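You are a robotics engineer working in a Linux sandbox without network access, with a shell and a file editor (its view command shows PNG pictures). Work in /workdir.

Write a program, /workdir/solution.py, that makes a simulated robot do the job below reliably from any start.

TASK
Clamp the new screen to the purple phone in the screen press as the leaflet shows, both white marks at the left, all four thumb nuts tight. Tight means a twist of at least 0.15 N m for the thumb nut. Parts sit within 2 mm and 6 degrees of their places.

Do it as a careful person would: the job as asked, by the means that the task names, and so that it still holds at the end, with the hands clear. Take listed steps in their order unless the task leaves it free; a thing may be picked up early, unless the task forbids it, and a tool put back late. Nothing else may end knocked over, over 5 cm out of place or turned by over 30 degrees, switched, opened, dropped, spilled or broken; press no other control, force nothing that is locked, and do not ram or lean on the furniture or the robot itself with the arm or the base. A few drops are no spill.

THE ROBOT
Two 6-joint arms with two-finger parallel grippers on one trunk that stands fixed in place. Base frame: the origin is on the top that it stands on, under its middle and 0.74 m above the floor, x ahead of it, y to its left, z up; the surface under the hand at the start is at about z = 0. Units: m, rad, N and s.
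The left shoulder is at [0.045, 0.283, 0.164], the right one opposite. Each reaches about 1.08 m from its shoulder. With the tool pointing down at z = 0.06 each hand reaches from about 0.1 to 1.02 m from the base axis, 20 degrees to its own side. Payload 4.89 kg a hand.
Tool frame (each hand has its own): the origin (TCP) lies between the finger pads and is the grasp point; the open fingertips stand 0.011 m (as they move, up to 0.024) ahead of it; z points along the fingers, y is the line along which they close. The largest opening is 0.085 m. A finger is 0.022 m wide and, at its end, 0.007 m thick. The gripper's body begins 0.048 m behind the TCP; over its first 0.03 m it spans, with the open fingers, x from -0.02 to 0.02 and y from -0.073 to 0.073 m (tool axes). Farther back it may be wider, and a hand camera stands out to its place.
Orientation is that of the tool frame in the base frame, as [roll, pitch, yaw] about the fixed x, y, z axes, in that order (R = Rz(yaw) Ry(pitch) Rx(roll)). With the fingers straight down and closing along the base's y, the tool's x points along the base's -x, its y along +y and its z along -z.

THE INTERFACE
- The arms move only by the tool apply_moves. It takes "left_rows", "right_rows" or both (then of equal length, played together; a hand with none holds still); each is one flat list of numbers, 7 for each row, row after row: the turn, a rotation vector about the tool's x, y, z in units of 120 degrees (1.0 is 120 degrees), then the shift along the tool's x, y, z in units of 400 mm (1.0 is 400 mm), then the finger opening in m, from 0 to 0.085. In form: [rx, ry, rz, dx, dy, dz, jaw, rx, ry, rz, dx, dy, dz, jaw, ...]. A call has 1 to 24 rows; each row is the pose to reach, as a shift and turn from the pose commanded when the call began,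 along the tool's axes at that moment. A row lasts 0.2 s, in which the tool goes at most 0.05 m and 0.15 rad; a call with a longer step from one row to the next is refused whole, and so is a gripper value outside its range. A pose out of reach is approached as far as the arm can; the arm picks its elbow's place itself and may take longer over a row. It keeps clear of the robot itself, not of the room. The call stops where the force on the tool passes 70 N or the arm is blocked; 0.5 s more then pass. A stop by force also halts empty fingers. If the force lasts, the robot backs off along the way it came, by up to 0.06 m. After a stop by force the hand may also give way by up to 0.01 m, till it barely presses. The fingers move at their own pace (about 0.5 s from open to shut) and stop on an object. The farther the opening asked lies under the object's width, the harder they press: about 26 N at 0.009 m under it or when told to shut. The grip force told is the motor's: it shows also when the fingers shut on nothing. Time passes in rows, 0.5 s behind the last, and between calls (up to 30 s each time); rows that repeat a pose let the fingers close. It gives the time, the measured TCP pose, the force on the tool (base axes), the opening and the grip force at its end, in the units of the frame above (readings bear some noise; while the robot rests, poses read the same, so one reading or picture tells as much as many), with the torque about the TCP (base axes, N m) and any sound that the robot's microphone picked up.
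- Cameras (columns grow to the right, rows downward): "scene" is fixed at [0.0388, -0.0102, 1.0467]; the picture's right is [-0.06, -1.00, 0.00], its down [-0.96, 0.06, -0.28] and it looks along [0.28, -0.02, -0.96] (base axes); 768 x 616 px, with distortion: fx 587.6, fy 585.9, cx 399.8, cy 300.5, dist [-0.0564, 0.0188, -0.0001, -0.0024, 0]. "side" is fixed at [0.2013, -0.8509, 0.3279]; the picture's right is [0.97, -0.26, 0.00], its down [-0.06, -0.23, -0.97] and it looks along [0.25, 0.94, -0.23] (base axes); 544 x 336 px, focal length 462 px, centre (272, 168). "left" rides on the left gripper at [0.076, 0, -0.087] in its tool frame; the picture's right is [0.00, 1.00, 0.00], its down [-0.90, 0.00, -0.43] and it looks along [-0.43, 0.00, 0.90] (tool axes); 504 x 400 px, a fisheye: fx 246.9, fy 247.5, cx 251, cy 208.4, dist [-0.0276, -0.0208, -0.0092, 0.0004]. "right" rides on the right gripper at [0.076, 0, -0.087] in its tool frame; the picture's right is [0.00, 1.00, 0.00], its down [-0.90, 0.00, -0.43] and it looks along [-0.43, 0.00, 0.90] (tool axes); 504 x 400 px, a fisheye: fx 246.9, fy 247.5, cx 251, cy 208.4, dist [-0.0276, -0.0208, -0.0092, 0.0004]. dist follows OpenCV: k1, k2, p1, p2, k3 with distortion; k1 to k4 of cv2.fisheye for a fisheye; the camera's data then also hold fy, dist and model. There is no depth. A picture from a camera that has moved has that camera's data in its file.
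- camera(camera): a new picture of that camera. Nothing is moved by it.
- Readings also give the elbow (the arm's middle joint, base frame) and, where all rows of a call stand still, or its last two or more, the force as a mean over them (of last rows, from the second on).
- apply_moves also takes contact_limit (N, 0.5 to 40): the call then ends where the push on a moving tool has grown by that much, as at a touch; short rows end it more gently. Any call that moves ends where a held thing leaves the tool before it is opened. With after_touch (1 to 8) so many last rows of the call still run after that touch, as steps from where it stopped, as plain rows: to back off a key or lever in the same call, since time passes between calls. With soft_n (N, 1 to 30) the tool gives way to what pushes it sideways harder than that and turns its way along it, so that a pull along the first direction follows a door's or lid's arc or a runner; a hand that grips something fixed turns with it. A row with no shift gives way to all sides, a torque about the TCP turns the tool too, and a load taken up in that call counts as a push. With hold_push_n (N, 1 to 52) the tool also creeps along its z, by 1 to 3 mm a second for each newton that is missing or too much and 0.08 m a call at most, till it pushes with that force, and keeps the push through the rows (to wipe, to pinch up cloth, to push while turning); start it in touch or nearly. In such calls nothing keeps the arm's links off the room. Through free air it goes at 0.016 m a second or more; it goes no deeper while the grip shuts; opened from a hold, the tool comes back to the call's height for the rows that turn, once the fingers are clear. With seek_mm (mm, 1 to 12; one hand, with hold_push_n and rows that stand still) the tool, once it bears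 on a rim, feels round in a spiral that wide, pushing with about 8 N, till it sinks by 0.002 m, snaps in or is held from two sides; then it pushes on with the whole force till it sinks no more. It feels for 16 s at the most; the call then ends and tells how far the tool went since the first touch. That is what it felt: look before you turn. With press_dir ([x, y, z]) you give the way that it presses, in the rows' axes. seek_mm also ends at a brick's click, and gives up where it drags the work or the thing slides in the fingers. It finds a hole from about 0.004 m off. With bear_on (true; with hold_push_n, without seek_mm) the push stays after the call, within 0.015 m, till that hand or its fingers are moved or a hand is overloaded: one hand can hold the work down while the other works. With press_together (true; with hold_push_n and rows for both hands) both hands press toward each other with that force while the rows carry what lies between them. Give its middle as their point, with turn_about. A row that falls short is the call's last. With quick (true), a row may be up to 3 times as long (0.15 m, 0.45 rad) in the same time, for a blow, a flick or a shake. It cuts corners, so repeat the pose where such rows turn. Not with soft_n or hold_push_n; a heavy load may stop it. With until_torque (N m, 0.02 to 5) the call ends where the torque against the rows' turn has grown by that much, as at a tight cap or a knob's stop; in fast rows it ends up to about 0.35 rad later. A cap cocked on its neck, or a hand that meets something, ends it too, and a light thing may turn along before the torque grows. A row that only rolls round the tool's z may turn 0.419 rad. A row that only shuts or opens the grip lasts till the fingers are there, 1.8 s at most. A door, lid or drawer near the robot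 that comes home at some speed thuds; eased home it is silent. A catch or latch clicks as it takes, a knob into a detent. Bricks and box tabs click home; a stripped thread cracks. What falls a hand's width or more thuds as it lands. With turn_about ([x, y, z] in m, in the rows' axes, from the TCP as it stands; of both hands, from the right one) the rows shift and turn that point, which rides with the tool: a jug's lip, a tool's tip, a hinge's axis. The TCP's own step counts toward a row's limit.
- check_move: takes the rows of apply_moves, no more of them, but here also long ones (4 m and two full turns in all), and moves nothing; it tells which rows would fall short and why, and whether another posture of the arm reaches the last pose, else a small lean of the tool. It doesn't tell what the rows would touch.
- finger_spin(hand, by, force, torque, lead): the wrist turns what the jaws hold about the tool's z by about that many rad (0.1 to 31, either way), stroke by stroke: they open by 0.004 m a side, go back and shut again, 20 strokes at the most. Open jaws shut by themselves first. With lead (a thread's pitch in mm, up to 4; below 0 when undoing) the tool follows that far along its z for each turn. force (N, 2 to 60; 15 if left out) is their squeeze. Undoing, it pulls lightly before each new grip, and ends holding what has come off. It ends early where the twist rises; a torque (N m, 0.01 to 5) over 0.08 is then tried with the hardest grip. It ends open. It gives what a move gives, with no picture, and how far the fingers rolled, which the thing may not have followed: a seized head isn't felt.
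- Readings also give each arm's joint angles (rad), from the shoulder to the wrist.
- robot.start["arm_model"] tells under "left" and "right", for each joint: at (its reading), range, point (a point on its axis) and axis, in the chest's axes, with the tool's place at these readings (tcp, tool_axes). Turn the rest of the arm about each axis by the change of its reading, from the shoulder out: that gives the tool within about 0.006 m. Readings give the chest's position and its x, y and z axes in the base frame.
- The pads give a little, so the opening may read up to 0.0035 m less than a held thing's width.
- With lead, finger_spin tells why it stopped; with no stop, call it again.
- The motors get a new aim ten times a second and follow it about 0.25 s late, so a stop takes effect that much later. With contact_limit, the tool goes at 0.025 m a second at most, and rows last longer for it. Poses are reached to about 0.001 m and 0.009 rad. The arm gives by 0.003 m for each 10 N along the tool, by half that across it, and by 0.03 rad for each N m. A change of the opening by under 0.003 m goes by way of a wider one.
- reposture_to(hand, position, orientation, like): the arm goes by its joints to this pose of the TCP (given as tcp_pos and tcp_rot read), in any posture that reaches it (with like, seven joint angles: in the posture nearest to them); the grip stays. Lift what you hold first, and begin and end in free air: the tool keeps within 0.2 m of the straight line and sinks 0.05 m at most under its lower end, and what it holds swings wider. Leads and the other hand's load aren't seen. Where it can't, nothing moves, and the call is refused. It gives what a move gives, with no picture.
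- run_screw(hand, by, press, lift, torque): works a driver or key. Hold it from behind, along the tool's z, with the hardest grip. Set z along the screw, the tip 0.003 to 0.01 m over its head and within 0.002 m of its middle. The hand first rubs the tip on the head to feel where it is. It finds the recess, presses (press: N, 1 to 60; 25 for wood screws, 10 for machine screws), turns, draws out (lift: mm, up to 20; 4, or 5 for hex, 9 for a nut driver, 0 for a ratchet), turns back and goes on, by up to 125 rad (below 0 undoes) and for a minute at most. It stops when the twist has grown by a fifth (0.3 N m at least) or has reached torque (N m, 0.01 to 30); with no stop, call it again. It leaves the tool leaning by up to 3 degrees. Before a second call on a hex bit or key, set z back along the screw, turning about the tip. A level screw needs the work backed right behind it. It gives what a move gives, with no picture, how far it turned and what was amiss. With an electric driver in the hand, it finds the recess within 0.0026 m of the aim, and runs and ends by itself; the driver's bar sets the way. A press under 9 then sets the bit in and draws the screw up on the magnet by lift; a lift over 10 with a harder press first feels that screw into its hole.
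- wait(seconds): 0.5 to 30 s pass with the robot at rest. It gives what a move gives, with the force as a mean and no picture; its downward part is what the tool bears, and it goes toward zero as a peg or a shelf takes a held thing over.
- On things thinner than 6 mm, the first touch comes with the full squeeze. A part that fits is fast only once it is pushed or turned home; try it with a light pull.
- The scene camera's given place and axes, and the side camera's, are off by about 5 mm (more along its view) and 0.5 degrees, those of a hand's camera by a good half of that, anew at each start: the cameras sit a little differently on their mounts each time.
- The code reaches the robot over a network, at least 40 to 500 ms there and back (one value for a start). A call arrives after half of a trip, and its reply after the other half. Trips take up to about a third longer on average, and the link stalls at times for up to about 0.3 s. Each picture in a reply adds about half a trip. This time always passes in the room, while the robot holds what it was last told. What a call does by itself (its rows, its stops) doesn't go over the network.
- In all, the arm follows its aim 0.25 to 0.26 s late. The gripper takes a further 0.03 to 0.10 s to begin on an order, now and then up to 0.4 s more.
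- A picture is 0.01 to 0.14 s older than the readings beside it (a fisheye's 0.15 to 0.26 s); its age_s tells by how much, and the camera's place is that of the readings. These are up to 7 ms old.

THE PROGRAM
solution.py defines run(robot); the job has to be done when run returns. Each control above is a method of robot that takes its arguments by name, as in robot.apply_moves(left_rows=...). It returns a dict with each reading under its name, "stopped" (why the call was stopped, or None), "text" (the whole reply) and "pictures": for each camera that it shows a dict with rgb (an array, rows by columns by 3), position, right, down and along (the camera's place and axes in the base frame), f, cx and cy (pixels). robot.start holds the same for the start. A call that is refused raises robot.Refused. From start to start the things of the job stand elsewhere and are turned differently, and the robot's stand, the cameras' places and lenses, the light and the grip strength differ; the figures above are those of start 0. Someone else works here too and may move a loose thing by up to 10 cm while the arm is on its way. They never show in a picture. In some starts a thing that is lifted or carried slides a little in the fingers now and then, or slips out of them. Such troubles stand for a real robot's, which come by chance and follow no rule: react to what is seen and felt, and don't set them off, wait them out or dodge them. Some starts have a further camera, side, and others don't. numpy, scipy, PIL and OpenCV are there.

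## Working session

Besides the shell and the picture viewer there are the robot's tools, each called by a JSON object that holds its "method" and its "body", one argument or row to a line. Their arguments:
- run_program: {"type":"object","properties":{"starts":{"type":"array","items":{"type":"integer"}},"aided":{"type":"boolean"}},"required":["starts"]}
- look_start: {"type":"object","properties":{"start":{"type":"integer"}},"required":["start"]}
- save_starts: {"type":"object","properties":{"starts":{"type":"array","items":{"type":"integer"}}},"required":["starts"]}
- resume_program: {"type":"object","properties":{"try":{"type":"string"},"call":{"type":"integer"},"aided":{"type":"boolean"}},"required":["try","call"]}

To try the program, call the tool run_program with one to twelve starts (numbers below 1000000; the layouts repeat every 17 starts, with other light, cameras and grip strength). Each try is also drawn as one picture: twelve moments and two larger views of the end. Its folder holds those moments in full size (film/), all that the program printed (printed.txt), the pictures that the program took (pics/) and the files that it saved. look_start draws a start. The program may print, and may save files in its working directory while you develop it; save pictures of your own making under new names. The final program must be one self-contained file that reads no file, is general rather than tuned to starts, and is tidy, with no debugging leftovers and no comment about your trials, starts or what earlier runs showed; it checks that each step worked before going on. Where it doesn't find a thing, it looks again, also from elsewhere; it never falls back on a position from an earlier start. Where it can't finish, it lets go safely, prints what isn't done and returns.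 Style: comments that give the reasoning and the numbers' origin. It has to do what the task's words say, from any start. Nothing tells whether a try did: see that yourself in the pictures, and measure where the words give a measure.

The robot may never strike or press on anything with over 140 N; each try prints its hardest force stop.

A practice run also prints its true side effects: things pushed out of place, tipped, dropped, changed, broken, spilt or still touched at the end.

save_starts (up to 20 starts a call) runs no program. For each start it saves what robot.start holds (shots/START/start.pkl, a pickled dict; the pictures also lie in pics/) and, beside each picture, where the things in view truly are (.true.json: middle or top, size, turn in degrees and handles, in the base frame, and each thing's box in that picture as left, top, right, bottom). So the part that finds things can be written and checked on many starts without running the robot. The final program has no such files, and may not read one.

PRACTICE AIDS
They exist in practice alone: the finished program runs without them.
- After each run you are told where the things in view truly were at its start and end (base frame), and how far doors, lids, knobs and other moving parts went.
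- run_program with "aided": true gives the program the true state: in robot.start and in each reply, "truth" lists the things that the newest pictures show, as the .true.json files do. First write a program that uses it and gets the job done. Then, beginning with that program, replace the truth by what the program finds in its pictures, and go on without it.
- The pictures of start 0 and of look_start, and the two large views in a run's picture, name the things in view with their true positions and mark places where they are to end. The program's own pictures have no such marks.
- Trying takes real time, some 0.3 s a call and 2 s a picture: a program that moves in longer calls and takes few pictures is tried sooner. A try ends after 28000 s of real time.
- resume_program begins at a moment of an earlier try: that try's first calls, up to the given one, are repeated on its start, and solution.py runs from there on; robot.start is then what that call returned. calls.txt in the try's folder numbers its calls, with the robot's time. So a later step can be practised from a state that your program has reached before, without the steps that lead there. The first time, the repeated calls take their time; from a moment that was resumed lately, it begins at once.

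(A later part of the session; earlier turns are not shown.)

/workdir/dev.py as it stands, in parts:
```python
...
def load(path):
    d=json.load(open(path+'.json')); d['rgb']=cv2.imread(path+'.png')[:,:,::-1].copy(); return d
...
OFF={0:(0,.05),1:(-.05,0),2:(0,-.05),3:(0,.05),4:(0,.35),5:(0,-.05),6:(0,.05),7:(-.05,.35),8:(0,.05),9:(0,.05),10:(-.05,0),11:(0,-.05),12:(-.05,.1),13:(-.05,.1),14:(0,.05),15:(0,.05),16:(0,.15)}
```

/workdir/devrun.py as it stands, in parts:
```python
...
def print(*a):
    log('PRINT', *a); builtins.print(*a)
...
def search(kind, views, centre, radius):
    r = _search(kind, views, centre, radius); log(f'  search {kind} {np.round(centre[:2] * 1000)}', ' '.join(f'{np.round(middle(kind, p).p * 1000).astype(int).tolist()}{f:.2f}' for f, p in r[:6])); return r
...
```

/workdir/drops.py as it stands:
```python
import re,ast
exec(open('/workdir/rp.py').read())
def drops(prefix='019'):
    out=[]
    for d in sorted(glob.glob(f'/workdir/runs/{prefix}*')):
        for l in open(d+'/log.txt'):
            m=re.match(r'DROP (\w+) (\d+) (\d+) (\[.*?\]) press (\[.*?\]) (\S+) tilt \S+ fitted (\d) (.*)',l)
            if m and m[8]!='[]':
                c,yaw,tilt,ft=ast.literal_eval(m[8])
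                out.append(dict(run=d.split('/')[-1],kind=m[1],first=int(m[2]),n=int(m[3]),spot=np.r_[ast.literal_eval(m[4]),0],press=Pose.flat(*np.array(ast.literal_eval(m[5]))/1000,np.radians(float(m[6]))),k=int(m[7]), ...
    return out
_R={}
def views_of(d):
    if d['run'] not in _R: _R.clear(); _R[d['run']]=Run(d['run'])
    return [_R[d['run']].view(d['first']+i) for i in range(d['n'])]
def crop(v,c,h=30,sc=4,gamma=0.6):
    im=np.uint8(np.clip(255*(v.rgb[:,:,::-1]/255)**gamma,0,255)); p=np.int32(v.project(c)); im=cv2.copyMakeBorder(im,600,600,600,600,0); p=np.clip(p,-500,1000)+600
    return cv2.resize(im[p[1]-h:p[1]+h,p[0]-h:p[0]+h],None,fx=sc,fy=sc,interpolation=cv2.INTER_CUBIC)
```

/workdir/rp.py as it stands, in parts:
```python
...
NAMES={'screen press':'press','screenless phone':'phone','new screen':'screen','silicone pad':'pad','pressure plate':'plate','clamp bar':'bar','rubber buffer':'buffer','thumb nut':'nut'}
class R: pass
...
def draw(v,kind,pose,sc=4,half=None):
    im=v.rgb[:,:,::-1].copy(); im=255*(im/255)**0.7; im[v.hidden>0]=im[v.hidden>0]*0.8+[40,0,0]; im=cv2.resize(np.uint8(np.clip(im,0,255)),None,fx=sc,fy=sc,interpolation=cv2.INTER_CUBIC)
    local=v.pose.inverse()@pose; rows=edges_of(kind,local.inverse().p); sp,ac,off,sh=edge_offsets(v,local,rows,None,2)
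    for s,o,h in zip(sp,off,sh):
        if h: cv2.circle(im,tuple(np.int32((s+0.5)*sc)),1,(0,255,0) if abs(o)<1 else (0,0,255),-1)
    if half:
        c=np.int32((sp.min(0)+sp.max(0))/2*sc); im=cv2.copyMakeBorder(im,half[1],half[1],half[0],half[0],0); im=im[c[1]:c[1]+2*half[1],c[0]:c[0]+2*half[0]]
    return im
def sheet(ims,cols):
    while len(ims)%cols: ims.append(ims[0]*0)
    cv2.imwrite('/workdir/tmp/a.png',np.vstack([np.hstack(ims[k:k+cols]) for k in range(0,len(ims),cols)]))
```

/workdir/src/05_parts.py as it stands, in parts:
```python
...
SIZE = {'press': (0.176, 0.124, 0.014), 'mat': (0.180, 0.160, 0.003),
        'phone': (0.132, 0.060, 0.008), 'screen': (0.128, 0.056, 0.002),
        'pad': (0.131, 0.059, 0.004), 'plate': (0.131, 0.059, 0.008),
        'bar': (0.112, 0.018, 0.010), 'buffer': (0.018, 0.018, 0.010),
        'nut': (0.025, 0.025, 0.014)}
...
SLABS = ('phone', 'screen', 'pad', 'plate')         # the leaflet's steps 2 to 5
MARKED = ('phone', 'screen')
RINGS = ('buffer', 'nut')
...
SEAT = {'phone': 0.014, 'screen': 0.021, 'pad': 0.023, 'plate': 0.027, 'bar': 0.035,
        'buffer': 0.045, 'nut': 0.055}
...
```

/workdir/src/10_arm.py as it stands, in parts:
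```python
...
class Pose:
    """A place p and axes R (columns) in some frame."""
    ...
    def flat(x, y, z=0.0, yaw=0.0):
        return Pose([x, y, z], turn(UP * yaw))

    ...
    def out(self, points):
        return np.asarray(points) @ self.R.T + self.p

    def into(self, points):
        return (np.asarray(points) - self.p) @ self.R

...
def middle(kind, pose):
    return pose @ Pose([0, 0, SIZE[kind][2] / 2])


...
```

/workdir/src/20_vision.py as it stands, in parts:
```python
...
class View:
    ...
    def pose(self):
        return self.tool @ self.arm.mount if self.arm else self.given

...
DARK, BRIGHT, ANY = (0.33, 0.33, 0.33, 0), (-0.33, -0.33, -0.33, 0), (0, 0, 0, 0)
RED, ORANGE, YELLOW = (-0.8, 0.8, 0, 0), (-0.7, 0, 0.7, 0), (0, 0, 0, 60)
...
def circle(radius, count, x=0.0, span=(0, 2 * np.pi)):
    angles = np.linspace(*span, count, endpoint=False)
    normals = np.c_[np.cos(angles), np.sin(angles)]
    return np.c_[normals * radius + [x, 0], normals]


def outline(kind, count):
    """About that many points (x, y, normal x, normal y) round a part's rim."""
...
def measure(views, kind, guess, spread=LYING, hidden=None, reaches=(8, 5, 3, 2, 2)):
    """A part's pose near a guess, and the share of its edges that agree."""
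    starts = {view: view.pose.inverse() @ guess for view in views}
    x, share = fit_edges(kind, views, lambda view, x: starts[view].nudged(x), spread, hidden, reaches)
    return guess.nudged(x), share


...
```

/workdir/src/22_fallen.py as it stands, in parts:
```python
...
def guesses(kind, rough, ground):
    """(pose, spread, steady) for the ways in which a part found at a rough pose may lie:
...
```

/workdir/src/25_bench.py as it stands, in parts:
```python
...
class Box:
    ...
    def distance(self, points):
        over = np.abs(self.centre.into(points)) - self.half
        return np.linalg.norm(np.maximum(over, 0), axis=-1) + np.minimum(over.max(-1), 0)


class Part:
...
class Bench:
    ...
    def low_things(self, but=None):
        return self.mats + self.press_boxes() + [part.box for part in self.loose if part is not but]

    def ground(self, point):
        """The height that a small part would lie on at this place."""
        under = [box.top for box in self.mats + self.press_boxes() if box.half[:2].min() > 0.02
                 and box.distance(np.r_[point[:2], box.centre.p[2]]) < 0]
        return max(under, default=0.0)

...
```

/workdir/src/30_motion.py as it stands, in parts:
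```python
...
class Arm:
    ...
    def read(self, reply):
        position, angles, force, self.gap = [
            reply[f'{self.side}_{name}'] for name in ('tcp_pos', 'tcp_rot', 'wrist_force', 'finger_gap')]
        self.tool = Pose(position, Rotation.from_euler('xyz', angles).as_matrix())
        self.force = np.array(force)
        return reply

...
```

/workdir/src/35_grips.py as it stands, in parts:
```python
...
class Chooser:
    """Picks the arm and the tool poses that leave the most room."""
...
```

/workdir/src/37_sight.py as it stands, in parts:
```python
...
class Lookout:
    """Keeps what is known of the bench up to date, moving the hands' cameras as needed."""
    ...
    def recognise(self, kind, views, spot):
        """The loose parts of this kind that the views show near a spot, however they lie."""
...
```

```bash
cd /workdir && cat > t7.py <<'EOF'
exec(open('drops.py').read())
import dev
D=drops(); sel=sys.argv[1].split(',')
for i,d in enumerate(D):
    kind=d['kind']
    if kind not in sel and str(i) not in sel: continue
    if d['n']<2: continue
    V=views_of(d); L=int(d['run'].split('start')[1])%17; o=dev.OFF[L]
    b=Bench(Pose.flat(0.335+o[0],o[1]),None); b.press=d['press']; b.fitted=[Part(k,Pose.flat(0,0,SEAT[k])) for k in SLABS[:d['k']]]
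    lk=Lookout(None,Chooser(b,None)); T={}
    for j in range(d['n']):
        for t in _R[d['run']].P[d['first']+j][4]:
            if NAMES.get(t['name'])==kind: T[tuple(np.round(t['centre'],2))]=t
    t0=time.time(); F=lk.recognise(kind,V,d['spot']); out=f"{i} {kind[:3]}:"; used=set()
    for p in F:
        c=middle(kind,p.pose).p; key=min(T,key=lambda k:np.linalg.norm(T[k]['centre']-c)); t=T[key]; e=np.linalg.norm(t['centre']-c)
        tl=np.degrees(np.arccos(np.clip(p.pose.R[2,2],-1,1))); sym=lambda a: a if kind in('nut',)+MARKED else min(a,180-a); far=np.hypot(*(c-d['spot'])[:2])
        if e>0.012: out+=f" [FALSE {p.score:.2f} r{far*100:.0f} z{c[2]*1000:.0f} P{np.round(b.press.into(c)[:2]*1000)}]"; continue
        used.add(key); bad=abs(sym(tl)-sym(t['tilt']))>12
        out+=f" [{'BAD ' if bad else ''}{sym(t['tilt'])}/{sym(tl):.0f}{'a' if p.askew else ''} e{e*1000:.1f} {p.score:.2f} r{far*100:.0f}]"
    for k,t in T.items():
        far=np.hypot(*(t['centre']-d['spot'])[:2])
        if k not in used and far<0.15: out+=f" [MISS t{t['tilt']} r{far*100:.0f}]"
    print(out,flush=True)
EOF
export OMP_NUM_THREADS=1; (timeout 560 python3 t7.py nut > tmp/t7a.txt 2>&1 &) ; timeout 560 python3 t7.py buffer,bar,phone,screen,pad,plate > tmp/t7b.txt 2>&1; sleep 5; cat tmp/t7a.txt tmp/t7b.txt
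```

```text
1 nut: [0/0 e0.5 1.68 r5] [0/0 e0.6 1.73 r10]
3 nut: [0/0 e0.2 1.83 r9] [0/0 e0.4 1.64 r5] [FALSE 1.05 r12 z22 P[-76.  -1.]] [FALSE 0.92 r11 z39 P[-67.  17.]] [FALSE 0.93 r13 z26 P[-75. -17.]]
5 nut: [0/0 e0.1 1.80 r9] [0/0 e0.2 1.75 r8] [0/0 e0.4 1.55 r5] [FALSE 0.81 r12 z27 P[-78.  16.]] [FALSE 1.01 r13 z18 P[-76. -29.]]
7 nut: [0/0 e0.6 1.83 r9] [13/16a e0.8 1.41 r6] [0/0 e0.4 1.32 r5] [0/0 e1.2 1.41 r8] [FALSE 0.97 r10 z21 P[-66.  29.]]
9 nut: [BAD 128/0a e7.3 1.20 r3] [BAD 13/161a e5.6 1.13 r6] [0/0a e0.3 1.21 r5] [0/0 e1.0 1.32 r8]
12 nut: [45/47a e1.1 1.93 r7] [0/0 e0.8 1.90 r7] [0/0 e0.1 1.81 r8] [FALSE 0.93 r10 z21 P[-67.  28.]] [FALSE 0.87 r3 z21 P[67. 29.]]
15 nut: [45/51a e1.8 1.68 r14] [0/0 e0.6 1.86 r6] [0/0 e0.2 1.51 r12]
18 nut: [BAD 45/132a e2.4 1.55 r14] [0/0 e0.7 1.79 r4] [0/0 e0.2 1.58 r12] [FALSE 0.90 r15 z12 P[109.  86.]]
22 nut: [0/0 e0.6 1.89 r15] [0/0 e0.8 1.90 r8] [0/0 e0.3 1.86 r7] [0/0 e0.9 1.79 r10] [FALSE 1.31 r14 z27 P[ 69. -24.]]
24 nut: [0/0 e0.2 1.85 r9] [0/0 e0.8 1.82 r12] [FALSE 1.07 r5 z27 P[71.  8.]] [FALSE 1.02 r6 z26 P[68. -7.]] [FALSE 1.14 r13 z23 P[-72. -20.]]
26 nut: [180/180a e0.2 1.73 r5] [0/0 e1.1 1.86 r12] [0/0 e0.2 1.68 r9] [FALSE 1.38 r6 z27 P[70. -1.]] [FALSE 1.36 r12 z24 P[-70. -12.]]
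28 nut: [180/180a e0.1 1.76 r5] [90/90a e0.9 1.55 r8] [0/0 e0.2 1.78 r9] [FALSE 1.10 r6 z26 P[73. -2.]] [FALSE 1.16 r8 z20 P[ 64. -32.]]
30 nut: [180/180a e0.3 1.73 r14] [180/180a e0.3 1.65 r5] [0/0 e0.1 1.67 r9] [90/90a e0.7 1.54 r8] [FALSE 1.35 r6 z24 P[69. -1.]]
32 nut: [0/0 e0.3 1.71 r9] [BAD 30/0a e3.0 1.32 r3] [180/180a e0.2 1.46 r5] [FALSE 1.06 r11 z26 P[-67.   1.]] [FALSE 1.18 r5 z24 P[68.  8.]] [MISS t90 r8]
36 nut: [0/0 e0.6 1.73 r6] [FALSE 1.16 r8 z26 P[69. -7.]] [FALSE 1.20 r6 z27 P[69.  8.]] [FALSE 1.28 r17 z15 P[-81. -10.]] [FALSE 1.17 r5 z21 P[68. 23.]]
38 nut: [0/0 e0.5 1.65 r8] [FALSE 1.08 r6 z26 P[67.  0.]] [FALSE 0.97 r12 z26 P[-69. -10.]] [0/0 e0.6 1.52 r10] [FALSE 1.01 r13 z21 P[-66. -28.]]
40 nut: [180/180a e0.7 1.70 r7] [0/0 e0.5 1.62 r5] [0/0 e0.5 1.57 r3] [FALSE 1.13 r11 z26 P[70. -9.]] [FALSE 1.17 r13 z27 P[ 69. -25.]]
42 nut: [FALSE 1.23 r6 z15 P[-74.  -9.]] [FALSE 1.36 r6 z27 P[-69.   4.]] [180/180a e1.0 1.63 r13] [FALSE 1.28 r9 z24 P[70. -6.]] [FALSE 1.15 r9 z27 P[67. 14.]]
44 nut: [180/180a e0.6 1.72 r4] [0/0 e0.7 1.76 r11] [180/180a e0.1 1.63 r10] [FALSE 1.09 r7 z26 P[ 67. -10.]] [FALSE 1.13 r12 z27 P[-70.  -8.]] [MISS t180 r13]
45 nut: [0/0 e0.4 1.83 r5] [0/0 e0.7 1.77 r11] [180/180a e0.3 1.64 r10] [FALSE 1.07 r5 z26 P[68.  2.]] [FALSE 1.09 r3 z26 P[65. 31.]] [MISS t180 r14]
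47 nut: [0/0 e0.4 1.83 r4] [FALSE 1.17 r6 z26 P[72. -4.]] [180/180a e1.2 1.64 r14] [FALSE 1.23 r4 z27 P[70. 21.]] [FALSE 1.05 r13 z21 P[-66. -27.]] [MISS t180 r9] [MISS t0 r10]
48 nut: [FALSE 1.13 r7 z27 P[ 68. -13.]] [FALSE 1.17 r5 z26 P[68.  5.]] [0/0 e0.4 1.66 r4] [180/180a e0.7 1.50 r9] [180/180a e1.0 1.59 r14] [MISS t0 r11]
52 nut: [0/0 e1.1 1.89 r11] [FALSE 1.28 r8 z35 P[ 63. -27.]] [0/0 e1.0 1.80 r10] [FALSE 1.11 r12 z27 P[-69.  -4.]] [FALSE 1.05 r11 z36 P[-52. -13.]]
54 nut: [180/180a e0.8 1.86 r11] [FALSE 1.38 r8 z31 P[ 63. -31.]] [0/0 e1.0 1.86 r11] [FALSE 1.05 r10 z36 P[-62.  17.]] [FALSE 1.19 r10 z36 P[-58.  21.]]
56 nut: [180/180a e0.6 1.80 r5] [FALSE 1.16 r8 z36 P[ 61. -29.]] [180/180a e0.6 1.57 r11] [FALSE 1.01 r9 z30 P[-22. -17.]] [FALSE 1.28 r10 z36 P[-55.  19.]]
58 nut: [180/180a e0.6 1.71 r5] [180/180a e0.7 1.74 r11] [180/180a e0.6 1.76 r10] [FALSE 1.30 r11 z29 P[-66.   2.]] [FALSE 1.18 r11 z21 P[-67.  28.]]
60 nut: [180/180a e0.8 1.87 r11] [FALSE 1.25 r8 z35 P[ 64. -28.]] [90/90a e0.8 1.58 r3] [180/180a e0.6 1.76 r5] [180/180a e0.6 1.68 r10]
0 pla: [16/16a e0.9 1.73 r8]
2 buf: [0/0 e0.5 1.92 r7]
4 bar: [0/11a e2.3 1.63 r1] [BAD 0/81a e10.8 1.21 r2] [FALSE 1.21 r1 z7 P[-43.  76.]]
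6 buf: [0/0 e0.8 1.93 r7] [0/0 e0.7 1.94 r3] [0/0 e0.8 1.80 r8]
8 bar: [0/0 e0.4 1.67 r3] [BAD 0/48a e3.6 1.51 r17] [FALSE 1.12 r2 z5 P[  40. -104.]]
10 buf: [BAD 28/0 e1.2 1.74 r3] [BAD 0/20a e0.7 1.91 r7]
11 pla: [8/8a e1.3 1.63 r14]
13 buf: [0/0 e1.0 1.97 r5] [0/0 e0.9 1.82 r10] [0/0 e1.3 1.64 r16]
14 bar: [0/0 e0.4 1.91 r7] [FALSE 1.31 r8 z5 P[-94. -83.]]
16 buf: [0/0 e2.3 1.64 r21] [0/0 e2.1 1.64 r16]
17 bar: [0/0 e0.5 1.81 r4] [FALSE 1.16 r5 z5 P[-108.  -59.]] [FALSE 1.03 r5 z5 P[-113.  -53.]]
19 buf: [49/47a e1.5 1.92 r4] [0/0 e1.5 1.92 r16]
20 bar: [90/90a e1.2 1.68 r7] [FALSE 1.26 r8 z9 P[-96. -73.]]
21 scr: [10/10a e0.7 1.55 r9]
23 buf: [0/0 e0.8 1.82 r9] [0/0 e0.2 1.75 r9] [0/11a e4.3 1.79 r16]
25 bar: [90/90a e0.7 1.69 r2]
27 buf: [0/0 e1.4 1.80 r11] [0/0 e0.5 1.76 r10] [BAD 0/33a e1.5 1.84 r8] [0/0 e1.9 1.61 r17]
29 bar: [BAD 0/42a e2.3 1.82 r8] [BAD 90/71a e11.7 1.29 r13] [FALSE 1.23 r14 z21 P[32.  4.]]
31 buf: [41/34a e1.0 1.91 r6] [BAD 0/36a e1.5 1.87 r9] [0/0 e1.1 1.75 r15]
33 pad: [8/8a e0.9 1.86 r9]
34 pla: [0/0 e0.5 1.82 r10]
35 scr: [5/5a e1.1 1.70 r6]
37 buf: [0/0 e0.8 1.60 r3] [0/0 e1.4 1.34 r20]
39 bar: [8/9a e0.9 1.84 r9] [BAD 8/66a e1.3 1.48 r9] [FALSE 0.97 r12 z5 P[  50. -146.]]
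41 buf: [90/90a e1.8 1.75 r11] [0/0 e1.1 1.70 r9] [0/0 e2.8 1.57 r12]
43 bar: [0/0 e0.6 1.70 r10] [BAD 8/40a e2.7 1.58 r9] [FALSE 1.25 r8 z16 P[  39. -101.]]
46 bar: [90/90a e1.0 1.65 r4] [BAD 0/45a e1.6 1.39 r19] [90/90a e10.7 1.24 r3]
49 pla: [6/7a e1.0 1.80 r10]
50 pad: [7/6a e1.4 1.83 r6]
51 buf: [0/0 e0.9 1.90 r9] [0/0 e0.2 1.88 r9]
53 bar: [9/9a e0.4 1.66 r2] [BAD 0/40a e6.5 1.60 r20] [BAD 9/67a e2.8 1.18 r1]
55 buf: [BAD 0/90a e4.3 1.52 r17] [90/90a e1.0 1.27 r4]
57 bar: [0/0 e0.4 1.74 r3] [FALSE 1.16 r4 z5 P[127. -97.]] [BAD 9/40a e3.9 1.42 r16]
59 buf: [90/90a e1.2 1.40 r4] [MISS t90 r12]
61 bar: [90/87a e1.4 1.70 r8] [90/87a e6.7 1.38 r8] [FALSE 1.35 r9 z11 P[126. -62.]] [MISS t9 r9]
64 pla: [0/0 e0.9 1.79 r9]
65 pla: [5/5a e1.0 1.62 r6]
67 buf: [0/0 e0.7 1.83 r7] [0/0 e0.3 1.65 r2]
69 bar: [0/0 e0.9 1.59 r11] [0/0 e0.9 1.55 r7] [FALSE 1.23 r8 z6 P[138. -84.]]
71 buf: [0/0 e0.7 1.77 r6]
74 buf: [0/0 e0.9 1.82 r9] [0/0 e0.6 1.70 r10]
75 bar: [23/25a e0.8 1.60 r7] [BAD 0/39a e2.5 1.60 r13] [23/23a e1.5 1.38 r7]
```

```bash
cd /workdir && cat > t8.py <<'EOF'
exec(open('drops.py').read())
import dev
D=drops(); ims=[]
for a in sys.argv[1:]:
    i,r=a.split(':'); d=D[int(i)]; kind=d['kind']; V=views_of(d); T={}
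    L=int(d['run'].split('start')[1])%17; o=dev.OFF[L]
    b=Bench(Pose.flat(0.335+o[0],o[1]),None); b.press=d['press']; b.fitted=[Part(k,Pose.flat(0,0,SEAT[k])) for k in SLABS[:d['k']]]
    for j in range(d['n']):
        for t in _R[d['run']].P[d['first']+j][4]:
            if NAMES.get(t['name'])==kind: T[tuple(np.round(t['centre'],2))]=t
    t=min(T.values(),key=lambda t:abs(np.hypot(*(t['centre']-d['spot'])[:2])*100-float(r))); c=np.array(t['centre'])
    F=search(kind,V,d['spot'],0.16); p0=min(F,key=lambda f:np.linalg.norm(middle(kind,f[1]).p-c))[1]; g=b.ground(c)
    fits=[(*measure(V,kind,gu,sp,reaches=(6,4,3,2)),st) for gu,sp,st in guesses(kind,p0,g)]
    print(a,kind,t['tilt'],c*1000,'g',g,'near',min(x.distance(c) for x in b.low_things()).round(3),[f"{f[1]:.2f}{'s'*f[2]}" for f in fits])
    k=1 if kind in RINGS else 0
    for v in V: ims.append(draw(v,kind,fits[k][0],4 if kind=='bar' else 8,(220,150)))
sheet(ims,3)
EOF
export OMP_NUM_THREADS=1; timeout 500 python3 t8.py 29:8 75:13 27:8 31:9 10:3 43:9
```

```text
29:8 bar 180 [371. 298.   8.] g 0.003 near 0.005 ['0.67s', '0.33s', '0.73', '0.75', '0.90', '0.67']
75:13 bar 0 [253. -56.   5.] g 0.0 near 0.049 ['0.52s', '0.43s', '0.92', '0.79', '0.56', '0.75']
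27:8 buffer 0 [424. 102.   5.] g 0.0 near 0.077 ['0.91', '0.68s', '0.68s', '0.39s', '0.49s', '0.65s']
31:9 buffer 0 [424. 102.   5.] g 0.0 near 0.077 ['0.94', '0.60s', '0.40s', '0.45s', '0.58s', '0.56s']
10:3 buffer 28 [373.  63.  19.] g 0.0 near 0.005 ['0.78', '0.31s', '0.38s', '0.33s', '0.32s', '0.38s']
43:9 bar 8 [203.  59.  12.] g 0.0 near 0.051 ['0.45s', '0.25s', '0.61', '0.70', '0.74', '0.48']
```

View /workdir/tmp/a.png

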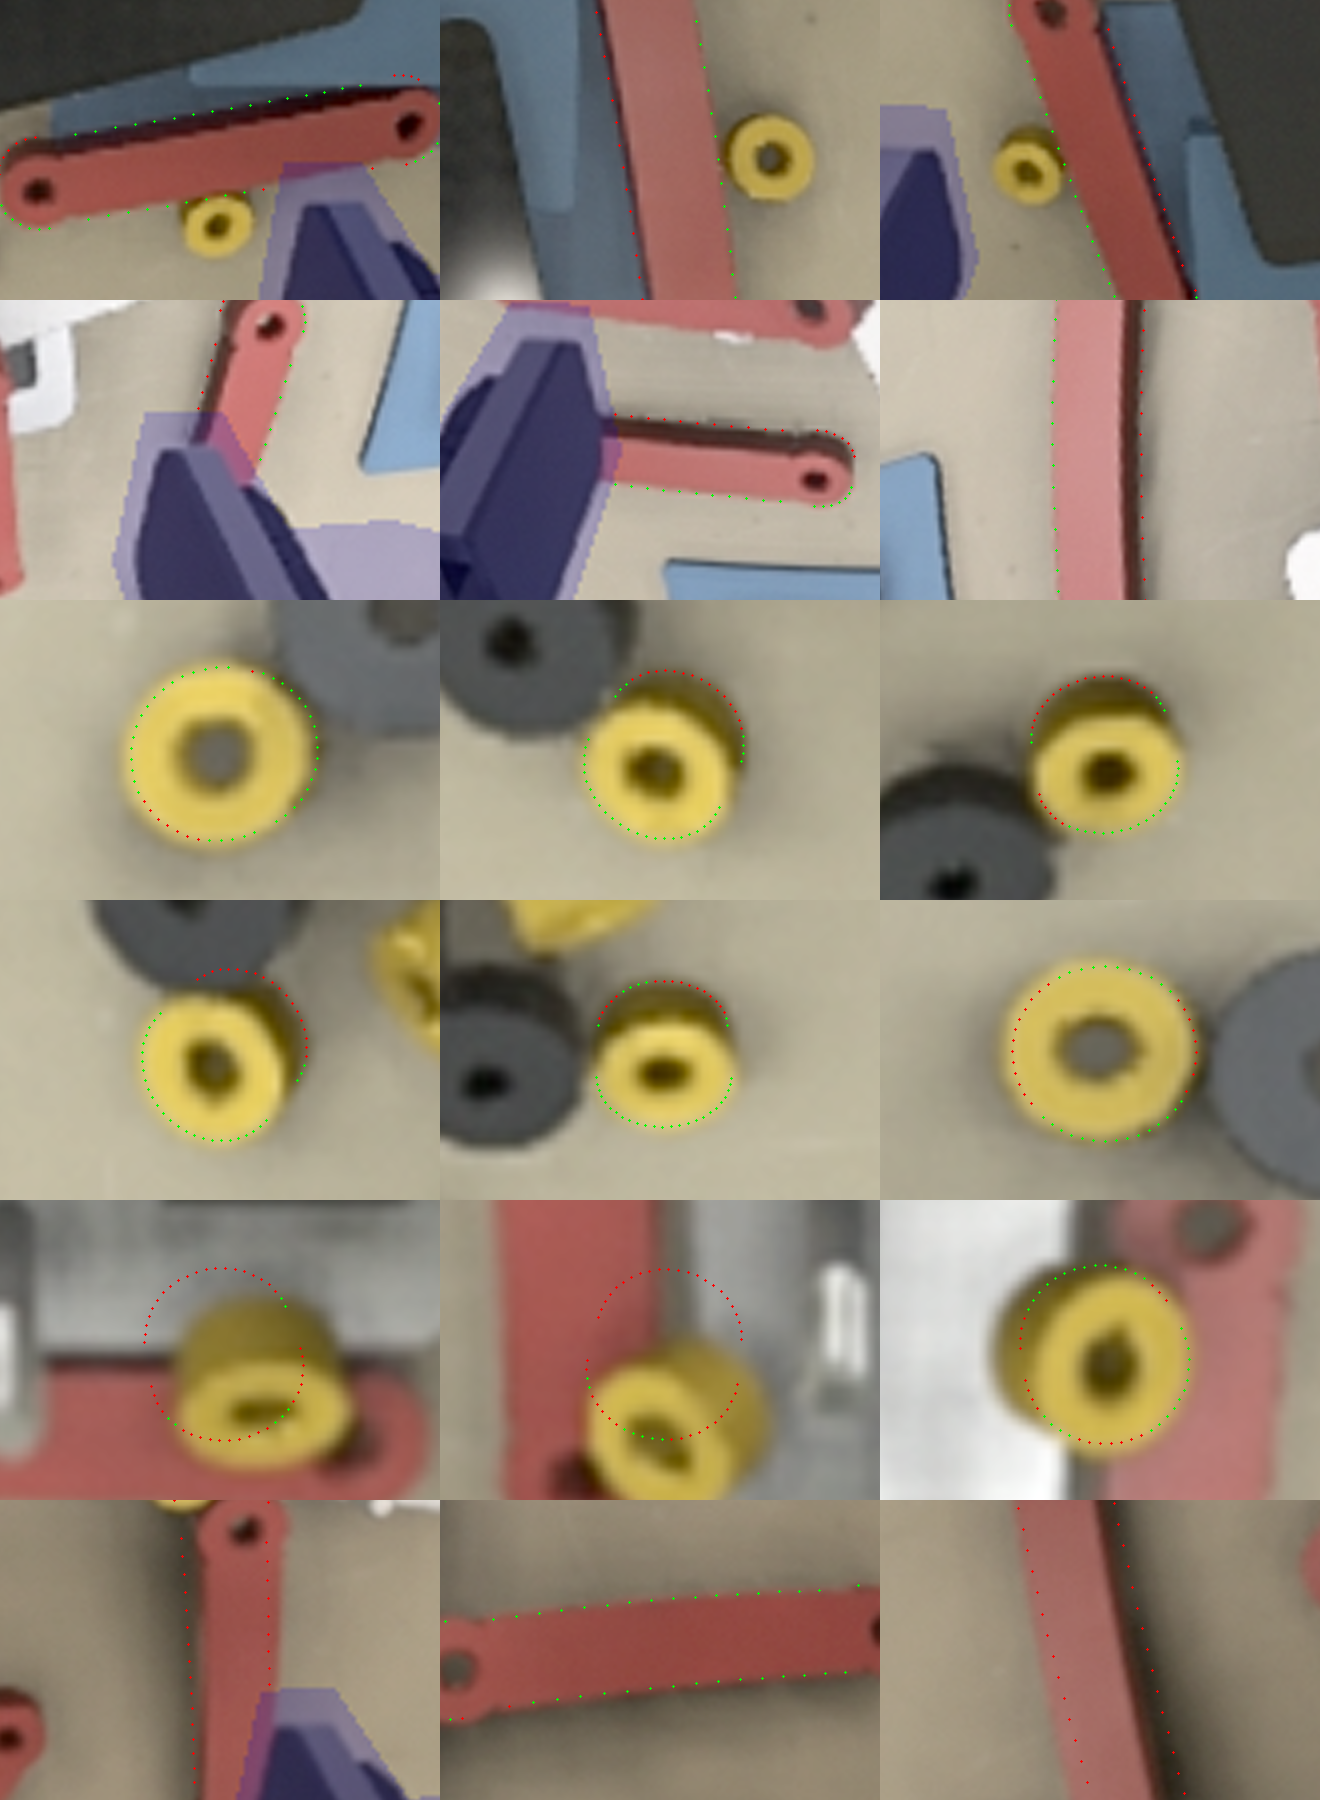

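```bash
cd /workdir && cat > t9.py <<'EOF'
exec(open('drops.py').read())
import dev, os
D=drops(); kind=sys.argv[1]; cache=f'tmp/rough_{kind}.pkl'
if not os.path.exists(cache):
    C=[]
    for i,d in enumerate(D):
        if d['kind']!=kind or d['n']<2: continue
        V=views_of(d); T={}; L=int(d['run'].split('start')[1])%17; o=dev.OFF[L]
        b=Bench(Pose.flat(0.335+o[0],o[1]),None); b.press=d['press']; b.fitted=[Part(k,Pose.flat(0,0,SEAT[k])) for k in SLABS[:d['k']]]
        for j in range(d['n']):
            for t in _R[d['run']].P[d['first']+j][4]:
                if NAMES.get(t['name'])==kind and np.hypot(*(t['centre']-d['spot'])[:2])<0.115: T[tuple(np.round(t['centre'],2))]=t
        F=search(kind,V,d['spot'],0.16)
        for t in T.values():
            f=[f for f in F if np.linalg.norm(middle(kind,f[1]).p-t['centre'])<0.012]
            if f: p=f[0][1]; C.append((i,t,p.p,p.R,max(b.ground(middle(kind,p).out([x*SIZE[kind][0],0,0])) for x in (-.3,0,.3))))
    pickle.dump(C,open(cache,'wb'))
C=pickle.load(open(cache,'rb'))
_e=edges_of
def variant(name):
    def E(k,eye):
        if k!=kind or name=='old': return _e(k,eye)
        top=SIZE[k][2]; near,far=(top,0) if eye[2]>top/2 else (0,top)
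        rim=outline(k,60 if k=='bar' else 40); facing=((eye[:2]-rim[:,:2])*rim[:,2:]).sum(1)>0
        def rows(r,z,mix,grow=0): return np.c_[r[:,:2]+grow*r[:,2:],np.full(len(r),z),r[:,2:],np.tile(mix,(len(r),1))]
        col={'bar':RED,'buffer':YELLOW,'nut':DARK}[k]; g=0.0003*(k=='buffer')
        slope=((eye[:2]-rim[:,:2])*rim[:,2:]).sum(1)/np.linalg.norm(eye-[0,0,top/2])
        wide=slope>0.2
        if name=='any': return np.vstack([rows(rim,near,ANY,g),rows(rim[wide],far,ANY,g)])
        if name=='col': return np.vstack([rows(rim[~facing],near,col),rows(rim[wide],near,ANY,g),rows(rim[wide],far,ANY,g)])
        holes=circle(0.0037,12) if k=='buffer' else np.vstack([circle(0.0037,8,x) for x in (-.046,.046)])
        holes=holes[:len(holes)*int(abs(eye[2])>0.4*np.hypot(*eye[:2]))]
        if name=='hole': return np.vstack([rows(rim,near,ANY,g),rows(rim[wide],far,ANY,g),rows(holes,near,ANY)])
    return E
res={}
for i,t,p,Rm,g in C:
    V=views_of(D[i]); out=f"{i} t{min(t['tilt'],180-t['tilt'])} "
    for name in sys.argv[2:]:
        edges_of=variant(name)
        fits=[(*measure(V,kind,gu,sp,reaches=(6,4,3,2)),st) for gu,sp,st in guesses(kind,Pose(p,Rm),g)]
        q,sh,st=max(fits,key=lambda f:f[1]+0.1*f[2]); tl=np.degrees(np.arccos(min(1,abs(q.R[2,2])))); e=np.linalg.norm(middle(kind,q).p-t['centre'])*1000
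        bad=abs(tl-min(t['tilt'],180-t['tilt']))>12; res.setdefault(name,[]).append((bad,e,sh))
        out+=f"| {'BAD ' if bad else ''}{tl:.0f}{'s'*st} e{e:.1f} {max(f[1] for f in fits if f[2]):.2f}/{max(f[1] for f in fits if not f[2]):.2f} "
    print(out,flush=True)
for n,r in res.items(): print(n,np.sum(r,0)[0],len(r),np.mean(r,0)[1:])
EOF
export OMP_NUM_THREADS=1; (timeout 560 python3 t9.py bar old any col hole > tmp/t9a.txt 2>&1 &) ; timeout 560 python3 t9.py buffer old any col hole > tmp/t9b.txt 2>&1; sleep 20; cat tmp/t9a.txt tmp/t9b.txt
```

```text
4 t0 | 11 e2.3 0.61/0.76 | 0s e0.4 0.86/0.89 | 3 e0.3 0.86/1.00 | 0s e0.4 0.88/0.87 
8 t0 | 0s e0.4 0.74/0.83 | 0s e0.5 0.99/0.99 | 0s e0.5 1.00/1.00 | 0s e0.5 0.98/0.99 
14 t0 | 0s e0.4 0.96/0.97 | 0s e0.3 1.00/1.00 | 0s e0.3 1.00/1.00 | 0s e0.3 0.98/0.98 
17 t0 | 0s e0.5 0.87/0.86 | 0s e0.5 0.97/0.97 | 0s e0.4 0.97/0.97 | 0s e0.6 0.97/0.98 
20 t90 | 90s e1.2 0.74/0.72 | 90s e1.1 0.82/0.82 | 90s e1.1 0.84/0.80 | 90s e1.1 0.78/0.78 
25 t90 | 90s e0.7 0.78/0.79 | 90s e0.7 0.89/0.90 | 90s e1.0 0.81/0.81 | 90s e0.7 0.89/0.90 
29 t0 | BAD 42 e2.3 0.67/0.90 | 0s e0.7 0.91/0.94 | 0s e0.5 0.97/0.97 | 0s e0.7 0.90/0.95 
39 t8 | 9 e0.9 0.55/0.91 | 8 e0.6 0.60/0.94 | 8 e0.6 0.56/0.98 | 8 e0.6 0.61/0.94 
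43 t0 | 0s e0.6 0.77/0.77 | 0s e0.5 0.98/0.97 | 0s e0.5 0.99/0.99 | 0s e0.5 0.97/0.98 
43 t8 | BAD 40 e2.7 0.45/0.74 | 7 e0.8 0.52/0.84 | 8 e0.6 0.47/0.84 | 7 e0.8 0.53/0.86 
46 t90 | 90s e1.0 0.76/0.76 | 90s e1.1 0.82/0.84 | 90s e1.2 0.76/0.78 | 90s e1.1 0.76/0.78 
53 t9 | 9 e0.4 0.43/0.78 | 8 e0.5 0.50/0.87 | 8 e0.5 0.44/0.90 | 8 e0.5 0.52/0.83 
57 t0 | 0s e0.4 0.82/0.83 | 0s e0.3 0.94/0.93 | 0s e0.3 1.00/1.00 | 0s e0.2 0.93/0.94 
61 t9 | 9 e1.0 0.61/0.86 | 9 e0.8 0.57/0.95 | 9 e0.8 0.53/0.96 | 9 e0.9 0.60/0.93 
61 t90 | 87 e1.4 0.48/0.80 | 90s e0.4 0.96/0.98 | 85 e1.2 0.64/0.79 | 90s e0.4 0.92/0.94 
69 t0 | 0s e0.9 0.68/0.75 | 0s e0.9 0.97/0.97 | 0s e0.8 0.99/0.99 | 0s e0.9 0.98/0.97 
69 t0 | 0s e0.9 0.71/0.79 | 0s e0.9 1.00/1.00 | 0s e0.9 0.99/1.00 | 0s e0.9 1.00/1.00 
75 t23 | 25 e0.8 0.35/0.80 | 24 e0.7 0.29/0.93 | 24 e0.7 0.26/0.95 | 24 e0.7 0.25/0.91 
old 2.0 18 [1.04 0.8 ]
any 0.0 18 [0.65 0.92]
col 0.0 18 [0.68 0.93]
hole 0.0 18 [0.66 0.91]
2 t0 | 0s e0.5 0.97/1.00 | 0s e0.4 1.00/1.00 | 0s e0.3 1.00/1.00 | 0s e0.4 0.97/0.99 
6 t0 | 0s e0.8 0.88/0.91 | 0s e0.1 0.98/0.64 | 0s e0.5 0.98/0.61 | 0s e0.1 0.97/0.58 
6 t0 | 0s e0.7 0.99/0.99 | 0s e0.7 1.00/0.67 | 0s e0.8 0.99/0.71 | 0s e0.6 1.00/0.59 
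6 t0 | 0s e0.8 0.97/0.97 | 0s e0.5 1.00/1.00 | 0s e0.5 1.00/1.00 | 0s e0.5 0.98/0.99 
10 t28 | BAD 0s e1.2 0.75/0.78 | BAD 0s e0.5 0.51/0.61 | 37 e0.5 0.53/0.65 | BAD 0s e0.5 0.48/0.56 
10 t0 | BAD 20 e0.7 0.77/0.96 | 0s e0.3 1.00/1.00 | 0s e0.2 0.99/1.00 | 0s e0.3 0.97/0.98 
13 t0 | 0s e1.0 0.98/0.99 | 0s e0.8 0.97/0.97 | 0s e0.8 0.93/0.95 | 0s e0.9 0.97/0.96 
13 t0 | 0s e0.9 0.86/0.90 | 0s e0.9 1.00/1.00 | 0s e0.9 0.98/0.98 | 0s e0.9 1.00/1.00 
19 t49 | 47 e1.5 0.69/0.94 | 52 e0.9 0.49/0.87 | 52 e1.3 0.48/0.86 | 52 e0.8 0.47/0.85 
23 t0 | 0s e0.2 0.83/0.90 | 0s e0.4 1.00/0.74 | 0s e0.2 1.00/0.61 | 0s e0.4 0.99/0.72 
23 t0 | 0s e0.8 0.85/0.88 | 0s e0.4 1.00/1.00 | 0s e0.5 0.99/1.00 | 0s e0.4 0.99/0.99 
27 t0 | 0s e1.4 0.84/0.85 | 0s e1.3 1.00/1.00 | 0s e1.2 1.00/1.00 | 0s e1.2 0.98/0.98 
27 t0 | 0s e0.5 0.81/0.88 | 0s e0.5 1.00/1.00 | 0s e0.4 0.99/0.99 | 0s e0.6 0.98/0.99 
27 t0 | BAD 33 e1.5 0.68/0.91 | 0s e0.3 1.00/1.00 | 0s e0.4 0.97/0.94 | 0s e0.2 1.00/1.00 
31 t41 | 34 e1.0 0.63/0.94 | 43 e0.6 0.56/0.83 | 44 e0.6 0.56/0.82 | 43 e0.7 0.54/0.84 
31 t0 | BAD 36 e1.5 0.60/0.94 | 0s e0.4 0.96/0.54 | 0s e0.4 0.86/0.62 | 0s e0.4 0.95/0.61 
37 t0 | 0s e0.8 0.72/0.56 | 0s e0.7 0.92/0.54 | 0s e0.8 0.91/0.46 | 0s e0.7 0.93/0.54 
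41 t0 | 0s e2.8 0.77/0.84 | 0s e1.3 0.99/0.98 | 0s e1.6 0.71/0.62 | 0s e1.2 0.98/0.97 
41 t0 | 0s e1.1 0.77/0.74 | 0s e0.4 0.79/0.58 | 0s e0.3 0.78/0.56 | 0s e0.4 0.81/0.53 
41 t90 | 90s e1.8 0.81/0.81 | 90 e1.4 0.85/0.96 | 90s e2.6 0.78/0.79 | 90 e1.4 0.85/0.96 
51 t0 | 0s e0.2 0.94/0.97 | 0s e0.2 1.00/1.00 | 0s e0.1 0.98/0.98 | 0s e0.4 0.99/0.98 
51 t0 | 0s e0.9 0.93/0.94 | 0s e0.8 0.99/0.99 | 0s e0.8 0.95/0.93 | 0s e0.8 0.99/0.99 
55 t90 | 90s e1.0 0.62/0.62 | 89 e3.7 0.42/0.53 | 90s e1.9 0.51/0.53 | 89 e3.7 0.42/0.53 
59 t90 | 90s e1.2 0.64/0.65 | 90s e0.9 0.73/0.76 | 90s e1.2 0.65/0.66 | 90s e0.9 0.73/0.76 
67 t0 | 0s e0.7 0.89/0.96 | 0s e0.4 1.00/1.00 | 0s e0.4 0.93/0.97 | 0s e0.3 0.99/1.00 
67 t0 | 0s e0.3 0.88/0.93 | 0s e0.2 1.00/0.58 | 0s e0.1 0.95/0.63 | 0s e0.2 1.00/0.51 
71 t0 | 0s e0.7 0.81/0.90 | 0s e0.9 1.00/1.00 | 0s e0.8 1.00/1.00 | 0s e0.9 1.00/1.00 
74 t0 | 0s e0.9 0.86/0.92 | 0s e0.6 1.00/1.00 | 0s e0.7 0.90/0.93 | 0s e0.6 0.98/0.98 
74 t0 | 0s e0.6 0.89/0.81 | 0s e0.1 0.99/0.48 | 0s e0.3 0.89/0.56 | 0s e0.2 0.99/0.54 
old 4.0 29 [0.97 0.86]
any 1.0 29 [0.71 0.93]
col 0.0 29 [0.73 0.89]
hole 1.0 29 [0.71 0.93]
```

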